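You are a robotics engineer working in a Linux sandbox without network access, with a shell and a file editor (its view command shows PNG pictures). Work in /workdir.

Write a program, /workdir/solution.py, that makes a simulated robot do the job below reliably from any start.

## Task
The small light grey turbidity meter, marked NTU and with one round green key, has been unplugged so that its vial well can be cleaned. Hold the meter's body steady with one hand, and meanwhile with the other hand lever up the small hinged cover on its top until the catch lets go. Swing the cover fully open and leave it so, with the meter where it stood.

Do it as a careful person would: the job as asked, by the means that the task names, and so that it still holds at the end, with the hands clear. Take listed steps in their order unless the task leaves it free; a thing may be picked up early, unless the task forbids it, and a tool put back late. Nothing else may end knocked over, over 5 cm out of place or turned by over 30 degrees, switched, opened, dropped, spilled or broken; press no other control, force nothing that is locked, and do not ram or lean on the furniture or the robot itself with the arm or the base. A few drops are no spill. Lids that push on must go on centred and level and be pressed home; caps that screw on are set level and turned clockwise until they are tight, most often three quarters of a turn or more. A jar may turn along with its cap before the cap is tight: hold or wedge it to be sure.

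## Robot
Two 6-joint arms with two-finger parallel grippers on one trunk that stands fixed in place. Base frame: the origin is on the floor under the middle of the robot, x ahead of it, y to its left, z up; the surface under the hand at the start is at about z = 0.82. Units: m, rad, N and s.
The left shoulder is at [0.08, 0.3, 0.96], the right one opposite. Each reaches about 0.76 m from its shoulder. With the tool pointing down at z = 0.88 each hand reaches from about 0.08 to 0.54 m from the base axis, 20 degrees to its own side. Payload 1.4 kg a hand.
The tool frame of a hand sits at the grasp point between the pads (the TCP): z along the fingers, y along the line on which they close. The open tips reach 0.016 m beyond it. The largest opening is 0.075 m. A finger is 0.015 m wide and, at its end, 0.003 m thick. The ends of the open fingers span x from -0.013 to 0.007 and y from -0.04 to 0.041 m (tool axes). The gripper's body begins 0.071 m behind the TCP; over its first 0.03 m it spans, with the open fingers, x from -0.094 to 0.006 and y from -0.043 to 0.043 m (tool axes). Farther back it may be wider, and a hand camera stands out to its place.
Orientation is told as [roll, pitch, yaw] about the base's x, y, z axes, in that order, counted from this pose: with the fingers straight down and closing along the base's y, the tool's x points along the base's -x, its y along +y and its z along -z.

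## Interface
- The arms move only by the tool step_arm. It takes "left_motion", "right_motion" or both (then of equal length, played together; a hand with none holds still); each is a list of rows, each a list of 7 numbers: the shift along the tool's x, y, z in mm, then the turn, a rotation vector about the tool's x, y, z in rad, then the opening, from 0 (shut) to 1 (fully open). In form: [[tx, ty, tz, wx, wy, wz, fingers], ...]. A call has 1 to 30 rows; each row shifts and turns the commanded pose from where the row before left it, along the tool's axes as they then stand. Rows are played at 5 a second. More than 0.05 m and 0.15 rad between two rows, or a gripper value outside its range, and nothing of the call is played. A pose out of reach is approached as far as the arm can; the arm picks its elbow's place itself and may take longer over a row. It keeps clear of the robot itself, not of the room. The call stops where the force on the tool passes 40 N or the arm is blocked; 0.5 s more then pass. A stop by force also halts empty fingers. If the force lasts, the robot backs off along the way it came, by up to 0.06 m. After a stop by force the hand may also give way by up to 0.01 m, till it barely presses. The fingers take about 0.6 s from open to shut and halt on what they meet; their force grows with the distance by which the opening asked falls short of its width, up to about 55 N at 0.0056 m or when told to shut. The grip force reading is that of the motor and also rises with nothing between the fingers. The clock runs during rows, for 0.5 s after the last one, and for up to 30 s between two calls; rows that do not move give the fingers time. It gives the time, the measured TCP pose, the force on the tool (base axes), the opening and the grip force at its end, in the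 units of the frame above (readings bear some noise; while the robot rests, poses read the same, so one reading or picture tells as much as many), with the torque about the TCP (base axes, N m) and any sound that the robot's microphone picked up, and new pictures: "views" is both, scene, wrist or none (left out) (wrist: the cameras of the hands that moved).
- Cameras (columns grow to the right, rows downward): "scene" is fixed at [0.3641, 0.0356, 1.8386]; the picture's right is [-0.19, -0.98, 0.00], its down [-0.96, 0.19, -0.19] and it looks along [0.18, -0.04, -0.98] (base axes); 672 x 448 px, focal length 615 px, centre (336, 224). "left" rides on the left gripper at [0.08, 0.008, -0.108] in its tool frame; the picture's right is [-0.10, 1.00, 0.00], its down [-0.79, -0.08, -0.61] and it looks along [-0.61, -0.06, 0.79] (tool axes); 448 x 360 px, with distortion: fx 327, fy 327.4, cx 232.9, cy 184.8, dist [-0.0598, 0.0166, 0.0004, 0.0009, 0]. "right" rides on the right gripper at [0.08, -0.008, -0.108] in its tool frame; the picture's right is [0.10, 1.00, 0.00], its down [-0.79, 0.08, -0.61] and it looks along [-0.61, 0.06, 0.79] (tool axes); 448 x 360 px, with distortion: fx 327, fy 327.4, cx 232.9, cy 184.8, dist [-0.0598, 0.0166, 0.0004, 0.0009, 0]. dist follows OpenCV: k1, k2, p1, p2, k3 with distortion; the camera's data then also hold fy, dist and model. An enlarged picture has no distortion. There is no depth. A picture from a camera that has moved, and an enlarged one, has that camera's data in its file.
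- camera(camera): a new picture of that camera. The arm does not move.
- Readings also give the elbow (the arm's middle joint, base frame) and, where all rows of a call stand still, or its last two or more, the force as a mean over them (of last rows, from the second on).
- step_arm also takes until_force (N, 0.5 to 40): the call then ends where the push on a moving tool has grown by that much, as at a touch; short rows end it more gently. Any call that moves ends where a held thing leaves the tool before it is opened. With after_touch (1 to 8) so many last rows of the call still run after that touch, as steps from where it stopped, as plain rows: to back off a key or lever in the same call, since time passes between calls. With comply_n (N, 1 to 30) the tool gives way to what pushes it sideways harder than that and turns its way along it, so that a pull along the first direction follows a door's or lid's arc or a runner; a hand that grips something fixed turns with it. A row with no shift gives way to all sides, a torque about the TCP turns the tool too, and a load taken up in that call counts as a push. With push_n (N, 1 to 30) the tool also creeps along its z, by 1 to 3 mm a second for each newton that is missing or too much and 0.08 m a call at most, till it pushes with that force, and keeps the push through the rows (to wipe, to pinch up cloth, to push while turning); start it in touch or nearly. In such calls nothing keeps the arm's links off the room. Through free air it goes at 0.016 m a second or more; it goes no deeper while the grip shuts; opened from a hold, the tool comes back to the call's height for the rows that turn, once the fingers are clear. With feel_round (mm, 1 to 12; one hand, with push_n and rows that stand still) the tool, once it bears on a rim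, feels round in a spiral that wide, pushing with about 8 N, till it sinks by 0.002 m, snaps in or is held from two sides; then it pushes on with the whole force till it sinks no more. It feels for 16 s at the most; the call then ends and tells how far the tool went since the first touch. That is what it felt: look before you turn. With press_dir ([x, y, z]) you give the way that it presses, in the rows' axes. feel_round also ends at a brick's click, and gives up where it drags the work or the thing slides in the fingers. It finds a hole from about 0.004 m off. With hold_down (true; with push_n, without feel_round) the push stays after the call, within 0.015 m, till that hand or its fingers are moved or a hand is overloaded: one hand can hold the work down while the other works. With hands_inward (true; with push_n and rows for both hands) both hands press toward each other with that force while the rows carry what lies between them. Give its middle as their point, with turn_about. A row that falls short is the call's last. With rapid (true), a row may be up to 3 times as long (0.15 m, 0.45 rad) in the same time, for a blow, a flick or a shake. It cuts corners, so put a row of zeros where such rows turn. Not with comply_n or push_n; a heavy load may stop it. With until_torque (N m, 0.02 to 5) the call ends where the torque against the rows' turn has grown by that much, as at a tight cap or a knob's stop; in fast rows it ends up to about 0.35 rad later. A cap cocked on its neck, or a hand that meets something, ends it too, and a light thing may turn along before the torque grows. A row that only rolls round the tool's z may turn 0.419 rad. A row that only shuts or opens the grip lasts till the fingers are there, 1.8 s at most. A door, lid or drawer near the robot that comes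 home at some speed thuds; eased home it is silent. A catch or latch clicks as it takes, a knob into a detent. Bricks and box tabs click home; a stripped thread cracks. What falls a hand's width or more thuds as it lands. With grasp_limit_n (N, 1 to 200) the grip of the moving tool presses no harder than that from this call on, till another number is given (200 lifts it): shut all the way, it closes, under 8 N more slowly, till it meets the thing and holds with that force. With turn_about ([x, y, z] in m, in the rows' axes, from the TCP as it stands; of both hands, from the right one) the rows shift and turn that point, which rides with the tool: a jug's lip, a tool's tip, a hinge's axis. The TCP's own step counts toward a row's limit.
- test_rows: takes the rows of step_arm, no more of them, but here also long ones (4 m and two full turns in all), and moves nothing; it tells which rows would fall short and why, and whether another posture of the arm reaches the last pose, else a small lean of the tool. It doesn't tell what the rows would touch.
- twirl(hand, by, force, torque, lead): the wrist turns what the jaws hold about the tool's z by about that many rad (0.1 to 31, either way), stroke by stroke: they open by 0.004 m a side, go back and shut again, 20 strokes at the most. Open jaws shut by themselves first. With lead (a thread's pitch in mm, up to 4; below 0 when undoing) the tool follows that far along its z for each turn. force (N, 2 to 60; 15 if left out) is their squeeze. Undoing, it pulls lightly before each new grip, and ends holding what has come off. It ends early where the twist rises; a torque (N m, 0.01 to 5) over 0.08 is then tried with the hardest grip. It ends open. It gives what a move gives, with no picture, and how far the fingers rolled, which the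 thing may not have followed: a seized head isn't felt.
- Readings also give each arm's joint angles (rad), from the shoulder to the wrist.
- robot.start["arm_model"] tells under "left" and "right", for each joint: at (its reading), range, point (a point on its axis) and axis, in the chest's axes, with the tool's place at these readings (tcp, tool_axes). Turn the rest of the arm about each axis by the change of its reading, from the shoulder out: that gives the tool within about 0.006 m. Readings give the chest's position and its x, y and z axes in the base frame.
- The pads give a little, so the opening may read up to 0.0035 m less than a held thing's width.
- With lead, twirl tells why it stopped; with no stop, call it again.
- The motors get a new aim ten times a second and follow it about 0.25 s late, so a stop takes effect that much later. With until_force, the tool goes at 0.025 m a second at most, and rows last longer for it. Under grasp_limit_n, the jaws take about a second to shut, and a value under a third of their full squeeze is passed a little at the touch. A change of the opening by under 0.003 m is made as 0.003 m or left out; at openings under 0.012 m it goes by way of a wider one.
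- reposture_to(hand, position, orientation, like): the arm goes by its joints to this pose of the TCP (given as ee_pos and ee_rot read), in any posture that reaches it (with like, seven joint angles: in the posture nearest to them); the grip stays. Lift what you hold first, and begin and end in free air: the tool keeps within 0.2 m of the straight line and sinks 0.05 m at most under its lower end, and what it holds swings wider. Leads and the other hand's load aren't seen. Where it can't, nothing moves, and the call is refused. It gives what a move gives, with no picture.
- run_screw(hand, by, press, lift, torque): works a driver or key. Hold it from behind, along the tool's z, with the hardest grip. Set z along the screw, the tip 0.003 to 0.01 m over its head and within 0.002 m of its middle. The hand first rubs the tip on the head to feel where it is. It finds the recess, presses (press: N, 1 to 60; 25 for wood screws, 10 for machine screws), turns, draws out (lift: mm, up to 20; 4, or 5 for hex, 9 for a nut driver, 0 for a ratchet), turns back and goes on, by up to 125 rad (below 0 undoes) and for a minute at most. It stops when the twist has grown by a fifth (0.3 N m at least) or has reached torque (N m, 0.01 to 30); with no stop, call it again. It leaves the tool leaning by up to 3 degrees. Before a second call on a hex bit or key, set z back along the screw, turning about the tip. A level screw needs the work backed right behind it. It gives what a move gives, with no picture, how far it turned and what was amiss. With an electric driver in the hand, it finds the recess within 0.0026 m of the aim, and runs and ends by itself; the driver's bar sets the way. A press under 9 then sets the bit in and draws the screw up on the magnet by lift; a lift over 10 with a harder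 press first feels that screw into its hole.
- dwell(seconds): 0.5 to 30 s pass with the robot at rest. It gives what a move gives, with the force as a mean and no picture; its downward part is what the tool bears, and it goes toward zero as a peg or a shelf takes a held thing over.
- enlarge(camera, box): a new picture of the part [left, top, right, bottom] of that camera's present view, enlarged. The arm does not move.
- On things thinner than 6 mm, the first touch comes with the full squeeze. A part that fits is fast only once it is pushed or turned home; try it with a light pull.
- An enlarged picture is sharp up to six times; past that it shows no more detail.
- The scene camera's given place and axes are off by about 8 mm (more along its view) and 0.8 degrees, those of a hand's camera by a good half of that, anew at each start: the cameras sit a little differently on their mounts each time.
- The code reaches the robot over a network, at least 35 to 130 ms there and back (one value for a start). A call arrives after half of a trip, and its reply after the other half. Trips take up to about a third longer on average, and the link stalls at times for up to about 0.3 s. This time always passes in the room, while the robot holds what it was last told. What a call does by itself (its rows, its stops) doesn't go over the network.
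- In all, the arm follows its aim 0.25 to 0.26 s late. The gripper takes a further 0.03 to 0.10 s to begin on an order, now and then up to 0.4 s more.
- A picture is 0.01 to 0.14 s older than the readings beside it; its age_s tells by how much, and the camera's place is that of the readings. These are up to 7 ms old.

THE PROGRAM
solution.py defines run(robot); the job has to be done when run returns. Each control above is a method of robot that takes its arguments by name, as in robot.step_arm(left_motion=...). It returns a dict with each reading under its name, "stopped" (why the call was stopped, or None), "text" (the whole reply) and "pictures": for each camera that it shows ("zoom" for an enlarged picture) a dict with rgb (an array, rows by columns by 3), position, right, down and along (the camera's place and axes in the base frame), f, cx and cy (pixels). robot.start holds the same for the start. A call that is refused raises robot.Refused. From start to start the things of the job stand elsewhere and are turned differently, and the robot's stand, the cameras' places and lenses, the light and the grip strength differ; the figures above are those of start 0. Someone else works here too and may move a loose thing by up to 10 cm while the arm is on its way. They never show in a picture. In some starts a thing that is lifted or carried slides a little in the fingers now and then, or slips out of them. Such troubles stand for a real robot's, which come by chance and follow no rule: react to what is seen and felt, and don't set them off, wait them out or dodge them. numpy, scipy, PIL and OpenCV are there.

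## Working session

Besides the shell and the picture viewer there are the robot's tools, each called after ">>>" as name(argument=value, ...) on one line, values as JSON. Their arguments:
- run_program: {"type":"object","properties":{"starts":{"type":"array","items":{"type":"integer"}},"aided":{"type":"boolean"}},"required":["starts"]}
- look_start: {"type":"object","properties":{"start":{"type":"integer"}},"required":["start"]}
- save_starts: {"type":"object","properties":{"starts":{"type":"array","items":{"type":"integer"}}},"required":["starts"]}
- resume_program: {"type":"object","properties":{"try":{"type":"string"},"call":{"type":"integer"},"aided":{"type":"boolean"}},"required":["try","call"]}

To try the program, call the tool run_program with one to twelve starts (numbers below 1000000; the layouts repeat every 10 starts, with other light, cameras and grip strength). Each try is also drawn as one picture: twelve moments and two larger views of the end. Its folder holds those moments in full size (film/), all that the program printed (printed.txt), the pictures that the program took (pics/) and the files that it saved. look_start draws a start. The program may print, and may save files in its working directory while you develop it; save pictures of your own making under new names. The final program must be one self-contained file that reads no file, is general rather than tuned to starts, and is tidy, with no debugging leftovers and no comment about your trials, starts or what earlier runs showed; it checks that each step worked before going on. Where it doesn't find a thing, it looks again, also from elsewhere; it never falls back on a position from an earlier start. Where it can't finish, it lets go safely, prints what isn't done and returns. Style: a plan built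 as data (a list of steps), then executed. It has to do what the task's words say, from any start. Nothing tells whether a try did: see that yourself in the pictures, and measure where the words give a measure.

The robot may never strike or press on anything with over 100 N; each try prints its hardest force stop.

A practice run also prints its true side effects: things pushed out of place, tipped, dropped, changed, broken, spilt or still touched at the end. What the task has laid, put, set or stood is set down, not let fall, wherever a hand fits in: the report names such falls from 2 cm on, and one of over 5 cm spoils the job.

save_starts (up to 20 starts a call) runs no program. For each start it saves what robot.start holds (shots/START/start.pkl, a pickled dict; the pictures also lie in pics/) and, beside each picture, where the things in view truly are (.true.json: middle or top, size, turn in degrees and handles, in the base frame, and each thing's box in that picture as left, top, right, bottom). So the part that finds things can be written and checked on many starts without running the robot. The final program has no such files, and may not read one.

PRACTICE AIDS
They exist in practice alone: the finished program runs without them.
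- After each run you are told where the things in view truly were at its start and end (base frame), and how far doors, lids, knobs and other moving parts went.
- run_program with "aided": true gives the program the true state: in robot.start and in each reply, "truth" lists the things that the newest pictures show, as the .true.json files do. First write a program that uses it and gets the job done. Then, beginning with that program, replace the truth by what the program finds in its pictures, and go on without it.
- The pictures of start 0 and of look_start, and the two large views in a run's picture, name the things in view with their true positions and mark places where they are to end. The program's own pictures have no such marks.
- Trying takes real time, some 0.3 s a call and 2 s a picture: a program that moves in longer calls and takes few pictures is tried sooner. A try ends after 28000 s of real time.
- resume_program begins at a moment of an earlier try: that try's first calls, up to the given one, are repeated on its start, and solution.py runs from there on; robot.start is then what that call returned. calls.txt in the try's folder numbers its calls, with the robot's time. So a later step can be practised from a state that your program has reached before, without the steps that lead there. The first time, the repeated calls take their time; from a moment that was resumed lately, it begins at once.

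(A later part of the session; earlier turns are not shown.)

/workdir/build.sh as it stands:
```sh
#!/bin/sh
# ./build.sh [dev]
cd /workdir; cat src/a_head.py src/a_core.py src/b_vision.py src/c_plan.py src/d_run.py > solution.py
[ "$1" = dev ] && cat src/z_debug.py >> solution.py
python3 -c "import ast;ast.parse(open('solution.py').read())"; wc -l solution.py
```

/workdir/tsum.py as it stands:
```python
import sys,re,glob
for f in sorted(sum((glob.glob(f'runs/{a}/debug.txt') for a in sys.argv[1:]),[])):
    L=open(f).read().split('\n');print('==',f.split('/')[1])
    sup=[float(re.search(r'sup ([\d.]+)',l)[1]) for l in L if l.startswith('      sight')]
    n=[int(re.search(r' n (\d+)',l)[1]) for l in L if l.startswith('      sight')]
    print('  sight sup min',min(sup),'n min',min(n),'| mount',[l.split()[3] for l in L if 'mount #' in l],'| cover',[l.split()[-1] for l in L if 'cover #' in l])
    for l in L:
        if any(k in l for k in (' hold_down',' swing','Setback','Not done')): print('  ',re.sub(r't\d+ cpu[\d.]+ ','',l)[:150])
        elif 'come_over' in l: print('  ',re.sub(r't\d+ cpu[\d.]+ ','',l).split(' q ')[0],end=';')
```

>>> run_program(starts=[43,41,47,40,45,49])

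```text
start 43: the program ran to its end; ended at 147 s after 74 calls; force stops 0; side effects: none; picture: runs/017_start43/film.png
truly, at the start (base frame, m): turbidity meter middle [0.503, 0.051, 0.862], turned 23.0 degrees; turbidity meter lid middle [0.481, 0.103, 0.933], turned to -0.0 degrees (shut 0.0, open 90.0); cuvette middle [0.33, 0.297, 0.849], turned -113.0 degrees; cuvette middle [0.33, 0.323, 0.849], turned -84.0 degrees; cuvette middle [0.33, 0.27, 0.849], turned -113.0 degrees; cuvette rack middle [0.33, 0.27, 0.831], turned -90.0 degrees; extraction flask middle [0.31, -0.31, 0.873], turned -90.0 degrees; cuvette middle [0.33, 0.244, 0.849], turned -89.0 degrees; turbidity meter plug middle [0.5, 0.228, 0.85], turned 17.0 degrees; bottle-top dispenser middle [0.536, -0.21, 0.97], turned -90.0 degrees; turbidity meter cord middle [0.522, 0.146, 0.851]; turbidity meter power key middle [0.503, -0.05, 0.874], slid to -0.0 (shut 0.0, open 0.002); bench centrifuge middle [0.606, -0.55, 0.93], turned -90.0 degrees; turbidity meter read key middle [0.577, -0.018, 0.874], slid to -0.0 (shut 0.0, open 0.002); spectrophotometer middle [0.635, 0.63, 0.905], turned -90.0 degrees
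truly, at the end (base frame, m): turbidity meter middle [0.503, 0.051, 0.862], turned 23.0 degrees; turbidity meter lid middle [0.455, 0.162, 0.949], turned to 90.0 degrees (shut 0.0, open 90.0); cuvette middle [0.33, 0.297, 0.849], turned -113.0 degrees; cuvette middle [0.33, 0.323, 0.849], turned -84.0 degrees; cuvette middle [0.33, 0.27, 0.849], turned -113.0 degrees; cuvette middle [0.33, 0.244, 0.849], turned -89.0 degrees; cuvette rack middle [0.33, 0.27, 0.831], turned -90.0 degrees; bottle-top dispenser volume dial middle [0.57, -0.248, 1.063], turned to 90.0 degrees (shut 0.0, open 180.0); turbidity meter plug middle [0.502, 0.227, 0.853], turned 19.0 degrees; bottle-top dispenser middle [0.536, -0.21, 0.97], turned -90.0 degrees; turbidity meter cord middle [0.523, 0.145, 0.851]; turbidity meter power key middle [0.503, -0.05, 0.874], slid to -0.0 (shut 0.0, open 0.002); bench centrifuge middle [0.606, -0.55, 0.93], turned -90.0 degrees; turbidity meter read key middle [0.577, -0.018, 0.874], slid to -0.0 (shut 0.0, open 0.002); bench centrifuge lid middle [0.649, -0.55, 1.054], turned to -0.0 degrees (shut 0.0, open 88.0)
truly, parts that move: turbidity meter lid turns from 0 (shut) to 90 (open) degrees: -0 at the start, -0 to 90 on the way, 90 at the end; turbidity meter power key slides from 0 (shut) to 2 (open) mm: -0 at the start, -0 to -0 on the way, -0 at the end; turbidity meter read key slides from 0 (shut) to 2 (open) mm: -0 at the start, -0 to -0 on the way, -0 at the end; spectrophotometer wavelength dial turns from 0 (shut) to 270 (open) degrees: 0 at the start, 0 to 0 on the way, 0 at the end; spectrophotometer power key slides from 0 (shut) to 2 (open) mm: -0 at the start, -0 to -0 on the way, -0 at the end; bottle-top dispenser volume dial turns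 from 0 (shut) to 180 (open) degrees: 90 at the start, 90 to 90 on the way, 90 at the end; bottle-top dispenser plunger slides from 0 (shut) to 35 (open) mm: -0 at the start, -0 to -0 on the way, -0 at the end; bench centrifuge lid turns from 0 (shut) to 88 (open) degrees: -0 at the start, -0 to -0 on the way, -0 at the end
Setback-test mode moved
Setback: the meter has been moved.
The cover is fully open and the hands are clear.

start 41: the program ran to its end; ended at 196 s after 106 calls; force stops 0; side effects: none; picture: runs/017_start41/film.png
truly, at the start (base frame, m): turbidity meter middle [0.536, -0.005, 0.862], turned -87.0 degrees; turbidity meter lid middle [0.593, -0.003, 0.933], turned to -0.0 degrees (shut 0.0, open 90.0); cuvette middle [0.33, 0.273, 0.849], turned -84.0 degrees; cuvette middle [0.33, 0.247, 0.849], turned -113.0 degrees; extraction flask middle [0.31, -0.36, 0.873], turned -90.0 degrees; cuvette middle [0.33, 0.22, 0.849], turned -113.0 degrees; cuvette rack middle [0.33, 0.22, 0.831], turned -90.0 degrees; cuvette middle [0.33, 0.194, 0.849], turned -89.0 degrees; bottle-top dispenser middle [0.537, -0.258, 0.97], turned -91.0 degrees; spectrophotometer wavelength dial middle [0.518, 0.425, 0.953], turned to 0.0 degrees (shut 0.0, open 270.0); spectrophotometer power key middle [0.597, 0.4, 0.97], slid to -0.0 (shut 0.0, open 0.002); bottle-top dispenser volume dial middle [0.571, -0.297, 1.063], turned to 90.0 degrees (shut 0.0, open 180.0); spectrophotometer read key middle [0.522, 0.51, 0.944], slid to -0.0 (shut 0.0, open 0.002); turbidity meter read key middle [0.445, -0.05, 0.874], slid to -0.0 (shut 0.0, open 0.002); turbidity meter power key middle [0.441, 0.03, 0.874], slid to -0.0 (shut 0.0, open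 0.002); bench centrifuge speed dial middle [0.415, -0.615, 0.977], turned to 0.0 degrees (shut 0.0, open 270.0)
truly, at the end (base frame, m): turbidity meter middle [0.536, -0.005, 0.862], turned -87.0 degrees; turbidity meter lid middle [0.657, 0.0, 0.949], turned to 90.0 degrees (shut 0.0, open 90.0); cuvette middle [0.33, 0.273, 0.849], turned -84.0 degrees; cuvette middle [0.33, 0.247, 0.849], turned -113.0 degrees; extraction flask middle [0.31, -0.36, 0.873], turned -90.0 degrees; cuvette middle [0.33, 0.22, 0.849], turned -113.0 degrees; cuvette middle [0.33, 0.194, 0.849], turned -89.0 degrees; cuvette rack middle [0.33, 0.22, 0.831], turned -90.0 degrees; spectrophotometer wavelength dial middle [0.518, 0.425, 0.953], turned to 0.0 degrees (shut 0.0, open 270.0); bottle-top dispenser volume dial middle [0.571, -0.297, 1.063], turned to 90.0 degrees (shut 0.0, open 180.0); bottle-top dispenser middle [0.537, -0.258, 0.97], turned -91.0 degrees; bottle-top dispenser plunger middle [0.572, -0.259, 1.165], slid to -0.0 (shut 0.0, open 0.035); spectrophotometer power key middle [0.597, 0.4, 0.97], slid to -0.0 (shut 0.0, open 0.002); spectrophotometer read key middle [0.522, 0.51, 0.944], slid to -0.0 (shut 0.0, open 0.002); turbidity meter power key middle [0.442, 0.03, 0.874], slid to -0.0 (shut 0.0, open 0.002); turbidity meter read key middle [0.445, -0.049, 0.874], slid to -0.0 (shut 0.0, open 0.002)
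truly, parts that move: turbidity meter lid turns from 0 (shut) to 90 (open) degrees: -0 at the start, -0 to 90 on the way, 90 at the end; spectrophotometer wavelength dial turns from 0 (shut) to 270 (open) degrees: 0 at the start, 0 to 0 on the way, 0 at the end; spectrophotometer power key slides from 0 (shut) to 2 (open) mm: -0 at the start, -0 to -0 on the way, -0 at the end; bottle-top dispenser volume dial turns from 0 (shut) to 180 (open) degrees: 90 at the start, 90 to 90 on the way, 90 at the end; spectrophotometer read key slides from 0 (shut) to 2 (open) mm: -0 at the start, -0 to -0 on the way, -0 at the end; turbidity meter read key slides from 0 (shut) to 2 (open) mm: -0 at the start, -0 to -0 on the way, -0 at the end; turbidity meter power key slides from 0 (shut) to 2 (open) mm: -0 at the start, -0 to -0 on the way, -0 at the end; bench centrifuge speed dial turns from 0 (shut) to 270 (open) degrees: 0 at the start, 0 to 0 on the way, 0 at the end
Setback-test mode short
The cover is fully open and the hands are clear.

start 47: the program ran to its end; ended at 218 s after 121 calls; force stops 0; side effects: none; picture: runs/017_start47/film.png
truly, at the start (base frame, m): turbidity meter middle [0.572, 0.044, 0.862], turned 74.0 degrees; turbidity meter lid middle [0.517, 0.06, 0.933], turned to -0.0 degrees (shut 0.0, open 90.0); cuvette middle [0.33, 0.273, 0.849], turned -84.0 degrees; cuvette middle [0.33, 0.247, 0.849], turned -113.0 degrees; cuvette middle [0.33, 0.22, 0.849], turned -113.0 degrees; cuvette rack middle [0.33, 0.22, 0.831], turned -90.0 degrees; cuvette middle [0.33, 0.194, 0.849], turned -89.0 degrees; turbidity meter plug middle [0.397, 0.156, 0.841], turned 32.0 degrees; bottle-top dispenser middle [0.536, -0.26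, 0.97], turned -90.0 degrees; spectrophotometer wavelength dial middle [0.518, 0.425, 0.953], turned to 0.0 degrees (shut 0.0, open 270.0); turbidity meter cord middle [0.48, 0.125, 0.837]; spectrophotometer power key middle [0.597, 0.4, 0.97], slid to -0.0 (shut 0.0, open 0.002); bench centrifuge middle [0.606, -0.6, 0.93], turned -90.0 degrees; turbidity meter read key middle [0.672, 0.056, 0.874], slid to -0.0 (shut 0.0, open 0.002); spectrophotometer middle [0.635, 0.58, 0.905], turned -90.0 degrees; turbidity meter power key middle [0.65, -0.021, 0.874], slid to -0.0 (shut 0.0, open 0.002)
truly, at the end (base frame, m): turbidity meter middle [0.572, 0.043, 0.862], turned 74.0 degrees; turbidity meter lid middle [0.455, 0.077, 0.949], turned to 90.0 degrees (shut 0.0, open 90.0); cuvette middle [0.33, 0.273, 0.849], turned -84.0 degrees; cuvette middle [0.33, 0.247, 0.849], turned -113.0 degrees; cuvette middle [0.33, 0.22, 0.849], turned -113.0 degrees; cuvette middle [0.33, 0.194, 0.849], turned -89.0 degrees; cuvette rack middle [0.33, 0.22, 0.831], turned -90.0 degrees; spectrophotometer wavelength dial middle [0.518, 0.425, 0.953], turned to 0.0 degrees (shut 0.0, open 270.0); bottle-top dispenser volume dial middle [0.57, -0.298, 1.063], turned to 90.0 degrees (shut 0.0, open 180.0); turbidity meter plug middle [0.397, 0.156, 0.841], turned 32.0 degrees; bottle-top dispenser middle [0.536, -0.26, 0.97], turned -90.0 degrees; bottle-top dispenser plunger middle [0.57, -0.26, 1.165], slid to -0.0 (shut 0.0, open 0.035); spectrophotometer power key middle [0.597, 0.4, 0.97], slid to -0.0 (shut 0.0, open 0.002); turbidity meter cord middle [0.48, 0.125, 0.837]; bench centrifuge middle [0.606, -0.6, 0.93], turned -90.0 degrees; spectrophotometer middle [0.635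, 0.58, 0.905], turned -90.0 degrees
truly, parts that move: turbidity meter lid turns from 0 (shut) to 90 (open) degrees: -0 at the start, -0 to 90 on the way, 90 at the end; spectrophotometer wavelength dial turns from 0 (shut) to 270 (open) degrees: 0 at the start, 0 to 0 on the way, 0 at the end; spectrophotometer power key slides from 0 (shut) to 2 (open) mm: -0 at the start, -0 to -0 on the way, -0 at the end; turbidity meter read key slides from 0 (shut) to 2 (open) mm: -0 at the start, -0 to -0 on the way, -0 at the end; turbidity meter power key slides from 0 (shut) to 2 (open) mm: -0 at the start, -0 to -0 on the way, -0 at the end; spectrophotometer read key slides from 0 (shut) to 2 (open) mm: -0 at the start, -0 to -0 on the way, -0 at the end; bottle-top dispenser volume dial turns from 0 (shut) to 180 (open) degrees: 90 at the start, 90 to 90 on the way, 90 at the end; bottle-top dispenser plunger slides from 0 (shut) to 35 (open) mm: -0 at the start, -0 to -0 on the way, -0 at the end
Setback-test mode miss
Setback: the handle is not between the fingers.
The cover is fully open and the hands are clear.

start 40: the program ran to its end; ended at 147 s after 78 calls; force stops 0; side effects: none; picture: runs/017_start40/film.png
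truly, at the start (base frame, m): turbidity meter middle [0.599, -0.018, 0.862], turned -10.0 degrees; turbidity meter lid middle [0.609, 0.038, 0.933], turned to -0.0 degrees (shut 0.0, open 90.0); cuvette middle [0.33, 0.273, 0.849], turned -84.0 degrees; cuvette middle [0.33, 0.247, 0.849], turned -113.0 degrees; cuvette middle [0.33, 0.22, 0.849], turned -113.0 degrees; cuvette rack middle [0.33, 0.22, 0.831], turned -90.0 degrees; cuvette middle [0.33, 0.194, 0.849], turned -89.0 degrees; bottle-top dispenser middle [0.536, -0.26, 0.97], turned -90.0 degrees; spectrophotometer wavelength dial middle [0.518, 0.425, 0.953], turned to 0.0 degrees (shut 0.0, open 270.0); turbidity meter power key middle [0.543, -0.102, 0.874], slid to -0.0 (shut 0.0, open 0.002); turbidity meter read key middle [0.622, -0.116, 0.874], slid to -0.0 (shut 0.0, open 0.002); bottle-top dispenser plunger middle [0.57, -0.26, 1.165], slid to -0.0 (shut 0.0, open 0.035); bench centrifuge middle [0.606, -0.6, 0.93], turned -90.0 degrees; spectrophotometer middle [0.635, 0.58, 0.905], turned -90.0 degrees; turbidity meter cord middle [0.721, 0.037, 0.847]
truly, at the end (base frame, m): turbidity meter middle [0.599, -0.018, 0.862], turned -10.0 degrees; turbidity meter lid middle [0.621, 0.101, 0.949], turned to 90.0 degrees (shut 0.0, open 90.0); cuvette middle [0.33, 0.273, 0.849], turned -84.0 degrees; cuvette middle [0.33, 0.247, 0.849], turned -113.0 degrees; cuvette middle [0.33, 0.22, 0.849], turned -113.0 degrees; cuvette middle [0.33, 0.194, 0.849], turned -89.0 degrees; cuvette rack middle [0.33, 0.22, 0.831], turned -90.0 degrees; spectrophotometer wavelength dial middle [0.518, 0.425, 0.953], turned to 0.0 degrees (shut 0.0, open 270.0); bottle-top dispenser volume dial middle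 [0.57, -0.298, 1.063], turned to 90.0 degrees (shut 0.0, open 180.0); bottle-top dispenser middle [0.536, -0.26, 0.97], turned -90.0 degrees; bottle-top dispenser plunger middle [0.57, -0.26, 1.165], slid to -0.0 (shut 0.0, open 0.035); turbidity meter power key middle [0.543, -0.102, 0.874], slid to -0.0 (shut 0.0, open 0.002); turbidity meter read key middle [0.622, -0.116, 0.874], slid to -0.0 (shut 0.0, open 0.002); bench centrifuge middle [0.606, -0.6, 0.93], turned -90.0 degrees; spectrophotometer middle [0.635, 0.58, 0.905], turned -90.0 degrees; bench centrifuge lid middle [0.649, -0.6, 1.054], turned to -0.0 degrees (shut 0.0, open 88.0)
truly, parts that move: turbidity meter lid turns from 0 (shut) to 90 (open) degrees: -0 at the start, -0 to 90 on the way, 90 at the end; spectrophotometer wavelength dial turns from 0 (shut) to 270 (open) degrees: 0 at the start, 0 to 0 on the way, 0 at the end; turbidity meter power key slides from 0 (shut) to 2 (open) mm: -0 at the start, -0 to -0 on the way, -0 at the end; turbidity meter read key slides from 0 (shut) to 2 (open) mm: -0 at the start, -0 to -0 on the way, -0 at the end; bottle-top dispenser plunger slides from 0 (shut) to 35 (open) mm: -0 at the start, -0 to -0 on the way, -0 at the end; spectrophotometer power key slides from 0 (shut) to 2 (open) mm: -0 at the start, -0 to -0 on the way, -0 at the end; spectrophotometer read key slides from 0 (shut) to 2 (open) mm: -0 at the start, -0 to -0 on the way, -0 at the end; bottle-top dispenser volume dial turns from 0 (shut) to 180 (open) degrees: 90 at the start, 90 to 90 on the way, 90 at the end
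Setback-test mode lookout
The cover is fully open and the hands are clear.

start 45: the program ran to its end; ended at 212 s after 115 calls; force stops 0; side effects: none; picture: runs/017_start45/film.png
truly, at the start (base frame, m): turbidity meter middle [0.503, 0.069, 0.862], turned -170.0 degrees; turbidity meter lid middle [0.513, 0.013, 0.933], turned to -0.0 degrees (shut 0.0, open 90.0); cuvette middle [0.38, 0.294, 0.849], turned -89.0 degrees; cuvette middle [0.38, 0.32, 0.849], turned -113.0 degrees; extraction flask middle [0.36, -0.26, 0.873], turned -90.0 degrees; cuvette rack middle [0.38, 0.32, 0.831], turned -90.0 degrees; cuvette middle [0.38, 0.347, 0.849], turned -113.0 degrees; cuvette middle [0.38, 0.373, 0.849], turned -84.0 degrees; turbidity meter read key middle [0.447, 0.153, 0.874], slid to -0.0 (shut 0.0, open 0.002); turbidity meter power key middle [0.526, 0.167, 0.874], slid to -0.0 (shut 0.0, open 0.002); bottle-top dispenser middle [0.586, -0.16, 0.97], turned -90.0 degrees; centrifuge cupboard left drawer middle [0.491, -0.3, 0.67], slid to 0.0 (shut 0.0, open 0.39); spectrophotometer wavelength dial middle [0.568, 0.525, 0.953], turned to 0.0 degrees (shut 0.0, open 270.0); bottle-top dispenser volume dial middle [0.62, -0.198, 1.063], turned to 90.0 degrees (shut 0.0, open 180.0); turbidity meter cord middle [0.591, -0.013, 0.836]; photometry cupboard right drawer middle [0.491, 0.1, 0.67], slid to 0.0 (shut 0.0, open 0.39)
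truly, at the end (base frame, m): turbidity meter middle [0.503, 0.069, 0.862], turned -170.0 degrees; turbidity meter lid middle [0.525, -0.05, 0.949], turned to 90.0 degrees (shut 0.0, open 90.0); extraction flask middle [0.36, -0.26, 0.873], turned -90.0 degrees; cuvette middle [0.38, 0.294, 0.849], turned -89.0 degrees; cuvette middle [0.38, 0.32, 0.849], turned -113.0 degrees; cuvette middle [0.38, 0.347, 0.849], turned -113.0 degrees; cuvette middle [0.38, 0.373, 0.849], turned -84.0 degrees; cuvette rack middle [0.38, 0.32, 0.831], turned -90.0 degrees; turbidity meter read key middle [0.447, 0.153, 0.874], slid to -0.0 (shut 0.0, open 0.002); turbidity meter power key middle [0.526, 0.167, 0.874], slid to -0.0 (shut 0.0, open 0.002); bottle-top dispenser volume dial middle [0.62, -0.198, 1.063], turned to 90.0 degrees (shut 0.0, open 180.0); bench centrifuge speed dial middle [0.465, -0.515, 0.977], turned to 0.0 degrees (shut 0.0, open 270.0); bottle-top dispenser middle [0.586, -0.16, 0.97], turned -90.0 degrees; spectrophotometer wavelength dial middle [0.568, 0.525, 0.953], turned to 0.0 degrees (shut 0.0, open 270.0); bottle-top dispenser plunger middle [0.62, -0.16, 1.165], slid to -0.0 (shut 0.0, open 0.035); turbidity meter cord middle [0.591, -0.013, 0.836]
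truly, parts that move: turbidity meter lid turns from 0 (shut) to 90 (open) degrees: -0 at the start, -0 to 90 on the way, 90 at the end; turbidity meter read key slides from 0 (shut) to 2 (open) mm: -0 at the start, -0 to -0 on the way, -0 at the end; turbidity meter power key slides from 0 (shut) to 2 (open) mm: -0 at the start, -0 to -0 on the way, -0 at the end; centrifuge cupboard left drawer slides from 0 (shut) to 390 (open) mm: 0 at the start, 0 to 0 on the way, 0 at the end; spectrophotometer wavelength dial turns from 0 (shut) to 270 (open) degrees: 0 at the start, 0 to 0 on the way, 0 at the end; bottle-top dispenser volume dial turns from 0 (shut) to 180 (open) degrees: 90 at the start, 90 to 90 on the way, 90 at the end; photometry cupboard right drawer slides from 0 (shut) to 390 (open) mm: 0 at the start, 0 to 0 on the way, 0 at the end; bottle-top dispenser plunger slides from 0 (shut) to 35 (open) mm: -0 at the start, -0 to -0 on the way, -0 at the end
Setback-test mode late
Setback: the left camera does not find the meter.
The cover is fully open and the hands are clear.

start 49: the program ran to its end; ended at 208 s after 109 calls; force stops 0; side effects: none; picture: runs/017_start49/film.png
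truly, at the start (base frame, m): turbidity meter middle [0.613, 0.035, 0.862], turned -131.0 degrees; turbidity meter lid middle [0.656, -0.002, 0.933], turned to -0.0 degrees (shut 0.0, open 90.0); cuvette middle [0.38, 0.297, 0.849], turned -113.0 degrees; cuvette middle [0.38, 0.323, 0.849], turned -84.0 degrees; extraction flask middle [0.36, -0.31, 0.873], turned -90.0 degrees; cuvette middle [0.38, 0.27, 0.849], turned -113.0 degrees; cuvette rack middle [0.38, 0.27, 0.831], turned -90.0 degrees; cuvette middle [0.38, 0.244, 0.849], turned -89.0 degrees; bottle-top dispenser middle [0.586, -0.21, 0.97], turned -90.0 degrees; turbidity meter power key middle [0.57, 0.127, 0.874], slid to -0.0 (shut 0.0, open 0.002); turbidity meter read key middle [0.517, 0.067, 0.874], slid to -0.0 (shut 0.0, open 0.002); bench centrifuge middle [0.656, -0.55, 0.93], turned -90.0 degrees; bottle-top dispenser plunger middle [0.62, -0.21, 1.165], slid to -0.0 (shut 0.0, open 0.035); bench centrifuge lid middle [0.699, -0.55, 1.054], turned to -0.0 degrees (shut 0.0, open 88.0); turbidity meter cord middle [0.779, -0.104, 0.835]; spectrophotometer middle [0.685, 0.63, 0.905], turned -90.0 degrees
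truly, at the end (base frame, m): turbidity meter middle [0.613, 0.035, 0.862], turned -131.0 degrees; turbidity meter lid middle [0.704, -0.045, 0.949], turned to 90.0 degrees (shut 0.0, open 90.0); extraction flask middle [0.36, -0.31, 0.873], turned -90.0 degrees; cuvette rack middle [0.38, 0.27, 0.831], turned -90.0 degrees; bottle-top dispenser volume dial middle [0.62, -0.248, 1.063], turned to 90.0 degrees (shut 0.0, open 180.0); bottle-top dispenser middle [0.586, -0.21, 0.97], turned -90.0 degrees; turbidity meter power key middle [0.57, 0.127, 0.874], slid to -0.0 (shut 0.0, open 0.002); turbidity meter read key middle [0.517, 0.067, 0.874], slid to -0.0 (shut 0.0, open 0.002); bottle-top dispenser plunger middle [0.62, -0.21, 1.165], slid to -0.0 (shut 0.0, open 0.035); bench centrifuge middle [0.656, -0.55, 0.93], turned -90.0 degrees; bench centrifuge lid middle [0.699, -0.55, 1.054], turned to -0.0 degrees (shut 0.0, open 88.0)
truly, parts that move: turbidity meter lid turns from 0 (shut) to 90 (open) degrees: -0 at the start, -0 to 90 on the way, 90 at the end; turbidity meter power key slides from 0 (shut) to 2 (open) mm: -0 at the start, -0 to -0 on the way, -0 at the end; turbidity meter read key slides from 0 (shut) to 2 (open) mm: -0 at the start, -0 to -0 on the way, -0 at the end; bottle-top dispenser plunger slides from 0 (shut) to 35 (open) mm: -0 at the start, -0 to -0 on the way, -0 at the end; bench centrifuge lid turns from 0 (shut) to 88 (open) degrees: -0 at the start, -0 to -0 on the way, -0 at the end; spectrophotometer wavelength dial turns from 0 (shut) to 270 (open) degrees: 0 at the start, 0 to 0 on the way, 0 at the end; spectrophotometer power key slides from 0 (shut) to 2 (open) mm: -0 at the start, -0 to -0 on the way, -0 at the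 end; spectrophotometer read key slides from 0 (shut) to 2 (open) mm: -0 at the start, -0 to -0 on the way, -0 at the end
Setback-test mode short
The cover is fully open and the hands are clear.
```

```bash
cd /workdir && ./build.sh && grep -c "fault" solution.py; python tsum.py '017_*'
```

```text
1358 solution.py
1
== 017_start40
  sight sup min 0.74 n min 233 | mount ['0.76', '0.77'] | cover ['-0.1', '-0.1', '-2.1', '90.0', '90.0', '90.1']
   Setback-test mode lookout
    21 come_over right hold end 0 cost 0.29;    35 hold_down right tip [-0.067 -0.042  0.071] d [0.003] F [-4.2 -4.8 11.1]
    37 come_over left grip end 90 cost 2.15;    55 swing left w 0.0085 F [-6.6 -4.5  2.5] holdF [-3.7 -5.7 11. ] angle 90
== 017_start41
  sight sup min 0.69 n min 217 | mount ['0.76', '0.78'] | cover ['0.1', '25.6', '90.2']
   Setback-test mode short
    16 come_over left hold end 0 cost 0.44;    30 hold_down left tip [-0.081 -0.059  0.063] d [0.] F [-3.   0.3 12.7]
    32 come_over right grip end 27 cost 7.50;    47 swing right w 0.0086 F [-9.3 -3.  -0.2] holdF [-2.4  0.  12.4] angle 27
    65 come_over left hold end 26 cost 0.29;    79 hold_down left tip [-0.069 -0.04   0.068] d [-0.001] F [-4.7  0.7 11.4]
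    81 come_over right push end 90 cost 0.59;    91 swing right w 0.0 F [-11.7  -4.5   0.8] holdF [-3.2 -0.3 10.5] angle 90
== 017_start43
  sight sup min 0.75 n min 372 | mount ['0.77', '0.72'] | cover ['0.0', '0.0', '90.3']
   Setback-test mode moved
    16 come_over right hold end 0 cost 1.48;   Setback: the meter has been moved.
    22 come_over right hold end 0 cost 0.16;    36 hold_down right tip [-0.068 -0.041  0.071] d [0.002] F [-0.8 -4.4 10.4]
    38 come_over left grip end 90 cost 1.28;    57 swing left w 0.0088 F [ 1.6 -4.4  5. ] holdF [-0.2 -4.7  9.8] angle 90
== 017_start45
  sight sup min 0.22 n min 201 | mount ['0.77', '0.76'] | cover ['0.3', '0.3', '46.8', '90.7']
   Setback-test mode late
    16 come_over left hold end 0 cost 0.61;   Setback: the left camera does not find the meter.
    24 come_over left hold end 0 cost 0.31;    38 hold_down left tip [ 0.08  -0.06   0.065] d [0.003] F [ 2.4  3.4 12.1]
    40 come_over right grip end 48 cost 2.84;    56 swing right w 0.0085 F [5.3 5.4 0.7] holdF [ 1.7  3.  11.5] angle 48
    75 come_over right hold end 47 cost 0.79;    89 hold_down right tip [ 0.08  -0.061  0.06 ] d [-0.002] F [-0.7  5.2 10.9]
    90 come_over left push end 90 cost 0.24;   100 swing left w 0.0 F [-7.7  6.9 -1.2] holdF [-1.3  3.4 10.3] angle 90
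== 017_start47
  sight sup min 0.66 n min 224 | mount ['0.75', '0.77'] | cover ['-0.1', '-0.0', '90.3']
   Setback-test mode miss
    16 come_over right hold end 0 cost 1.06;    30 hold_down right tip [-0.08   0.089  0.047] d [0.002] F [-1.9 -1.1 11.3]
    32 come_over left grip end 90 cost 0.83;   Setback: the handle is not between the fingers.
    66 come_over left hold end 0 cost 1.10;    80 hold_down left tip [0.079 0.091 0.047] d [0.002] F [ 3.8 -0.4 11.9]
    82 come_over right grip end 90 cost 1.19;   104 swing right w 0.0089 F [6.2 1.3 5.3] holdF [ 2.  0. 12.] angle 90
== 017_start49
  sight sup min 0.69 n min 168 | mount ['0.78', '0.71'] | cover ['0.1', '29.7', '90.1']
   Setback-test mode short
    16 come_over right hold end 0 cost 1.11;    30 hold_down right tip [ 0.076 -0.06   0.063] d [0.001] F [-4.3  0.6 10. ]
    32 come_over left grip end 27 cost 8.39;    48 swing left w 0.0086 F [-7.3  4.  -0.2] holdF [-3.5  1.3 11.6] angle 27
    67 come_over left hold end 30 cost 0.66;    80 hold_down left tip [-0.067 -0.043  0.068] d [0.001] F [-0.8  2.7 11. ]
    81 come_over right push end 90 cost 1.39;    93 swing right w 0.0 F [-14.4  -3.8  -1.3] holdF [-1.1  2.3 10.3] angle 90
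```

```bash
cd /workdir && grep -E "way_up|follow #[0-9] |follow #1[0-3] |disp" runs/017_start41/debug.txt | cut -c1-190 | head -20; echo; grep -E "way_up|disp" runs/016_start46/debug.txt | head -4 | cut -c1-190
```

```text
  1 t0 cpu0.2 look_for_dispenser  
      way_up (0.075, 0.0)
        follow #2 left want [ 0.  0. 15.] miss [-1.  -0.3 -0.7] 0.1deg F [ 1.7 -1.2 -1.4]
        follow #3 left want [ 1.   0.3 98.4] miss [0.2 1.  0.4] 0.3deg F [-4.7 -0.4 -2.2]
        follow #4 left want [-60.7  -1.   21. ] miss [-1.1 -0.9  2.7] 1.1deg F [1.6 0.  2.3]
      way_up (0.0, np.float64(-0.04))
        follow #7 right want [ -0.1 -39.9  15.2] miss [-1.3  0.1  0.9] 0.3deg F [ 1.   0.4 -1.5]
        follow #8 right want [ 1.3 -0.1 98.2] miss [-1.1 -0.6 -0.6] 0.5deg F [-5.7  0.7 -3.4]
        follow #9 right want [-59.3  41.1  21.9] miss [2.6 2.4 3.2] 1.3deg F [ 1.2 -0.6  2.6]
 12 t23 cpu0.3 look_for_dispenser  
 14 t23 cpu4.2 survey  meter [ 0.542 -0.003] -86.9 angle 0.0 disp (array([ 0.581, -0.259]), 180)
 17 t41 cpu1.1 confirm_meter  meter [ 0.542 -0.003] -86.9 angle 0.0 disp (array([ 0.581, -0.259]), 180)
 23 t49 cpu1.0 confirm_meter  meter [ 0.542 -0.003] -86.9 angle 0.0 disp (array([ 0.581, -0.259]), 180)
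 62 t116 cpu0.1 look_for_dispenser  
 64 t116 cpu3.1 survey  meter [ 0.541 -0.004] -87.0 angle 25.6 disp (array([ 0.581, -0.259]), 180)
 66 t127 cpu1.2 confirm_meter  meter [ 0.541 -0.004] -87.0 angle 25.6 disp (array([ 0.581, -0.259]), 180)
 72 t135 cpu1.4 confirm_meter  meter [ 0.541 -0.004] -87.0 angle 25.6 disp (array([ 0.581, -0.259]), 180)
104 t192 cpu0.2 look_for_dispenser  
106 t192 cpu3.5 survey  meter [ 0.542 -0.001] -87.0 angle 90.0 disp (array([ 0.581, -0.259]), 180)

  1 t0 cpu0.1 look_for_dispenser  
      way_up (0.075, 0.0)
      way_up (0.0, np.float64(-0.04))
 12 t24 cpu0.1 look_for_dispenser  
```

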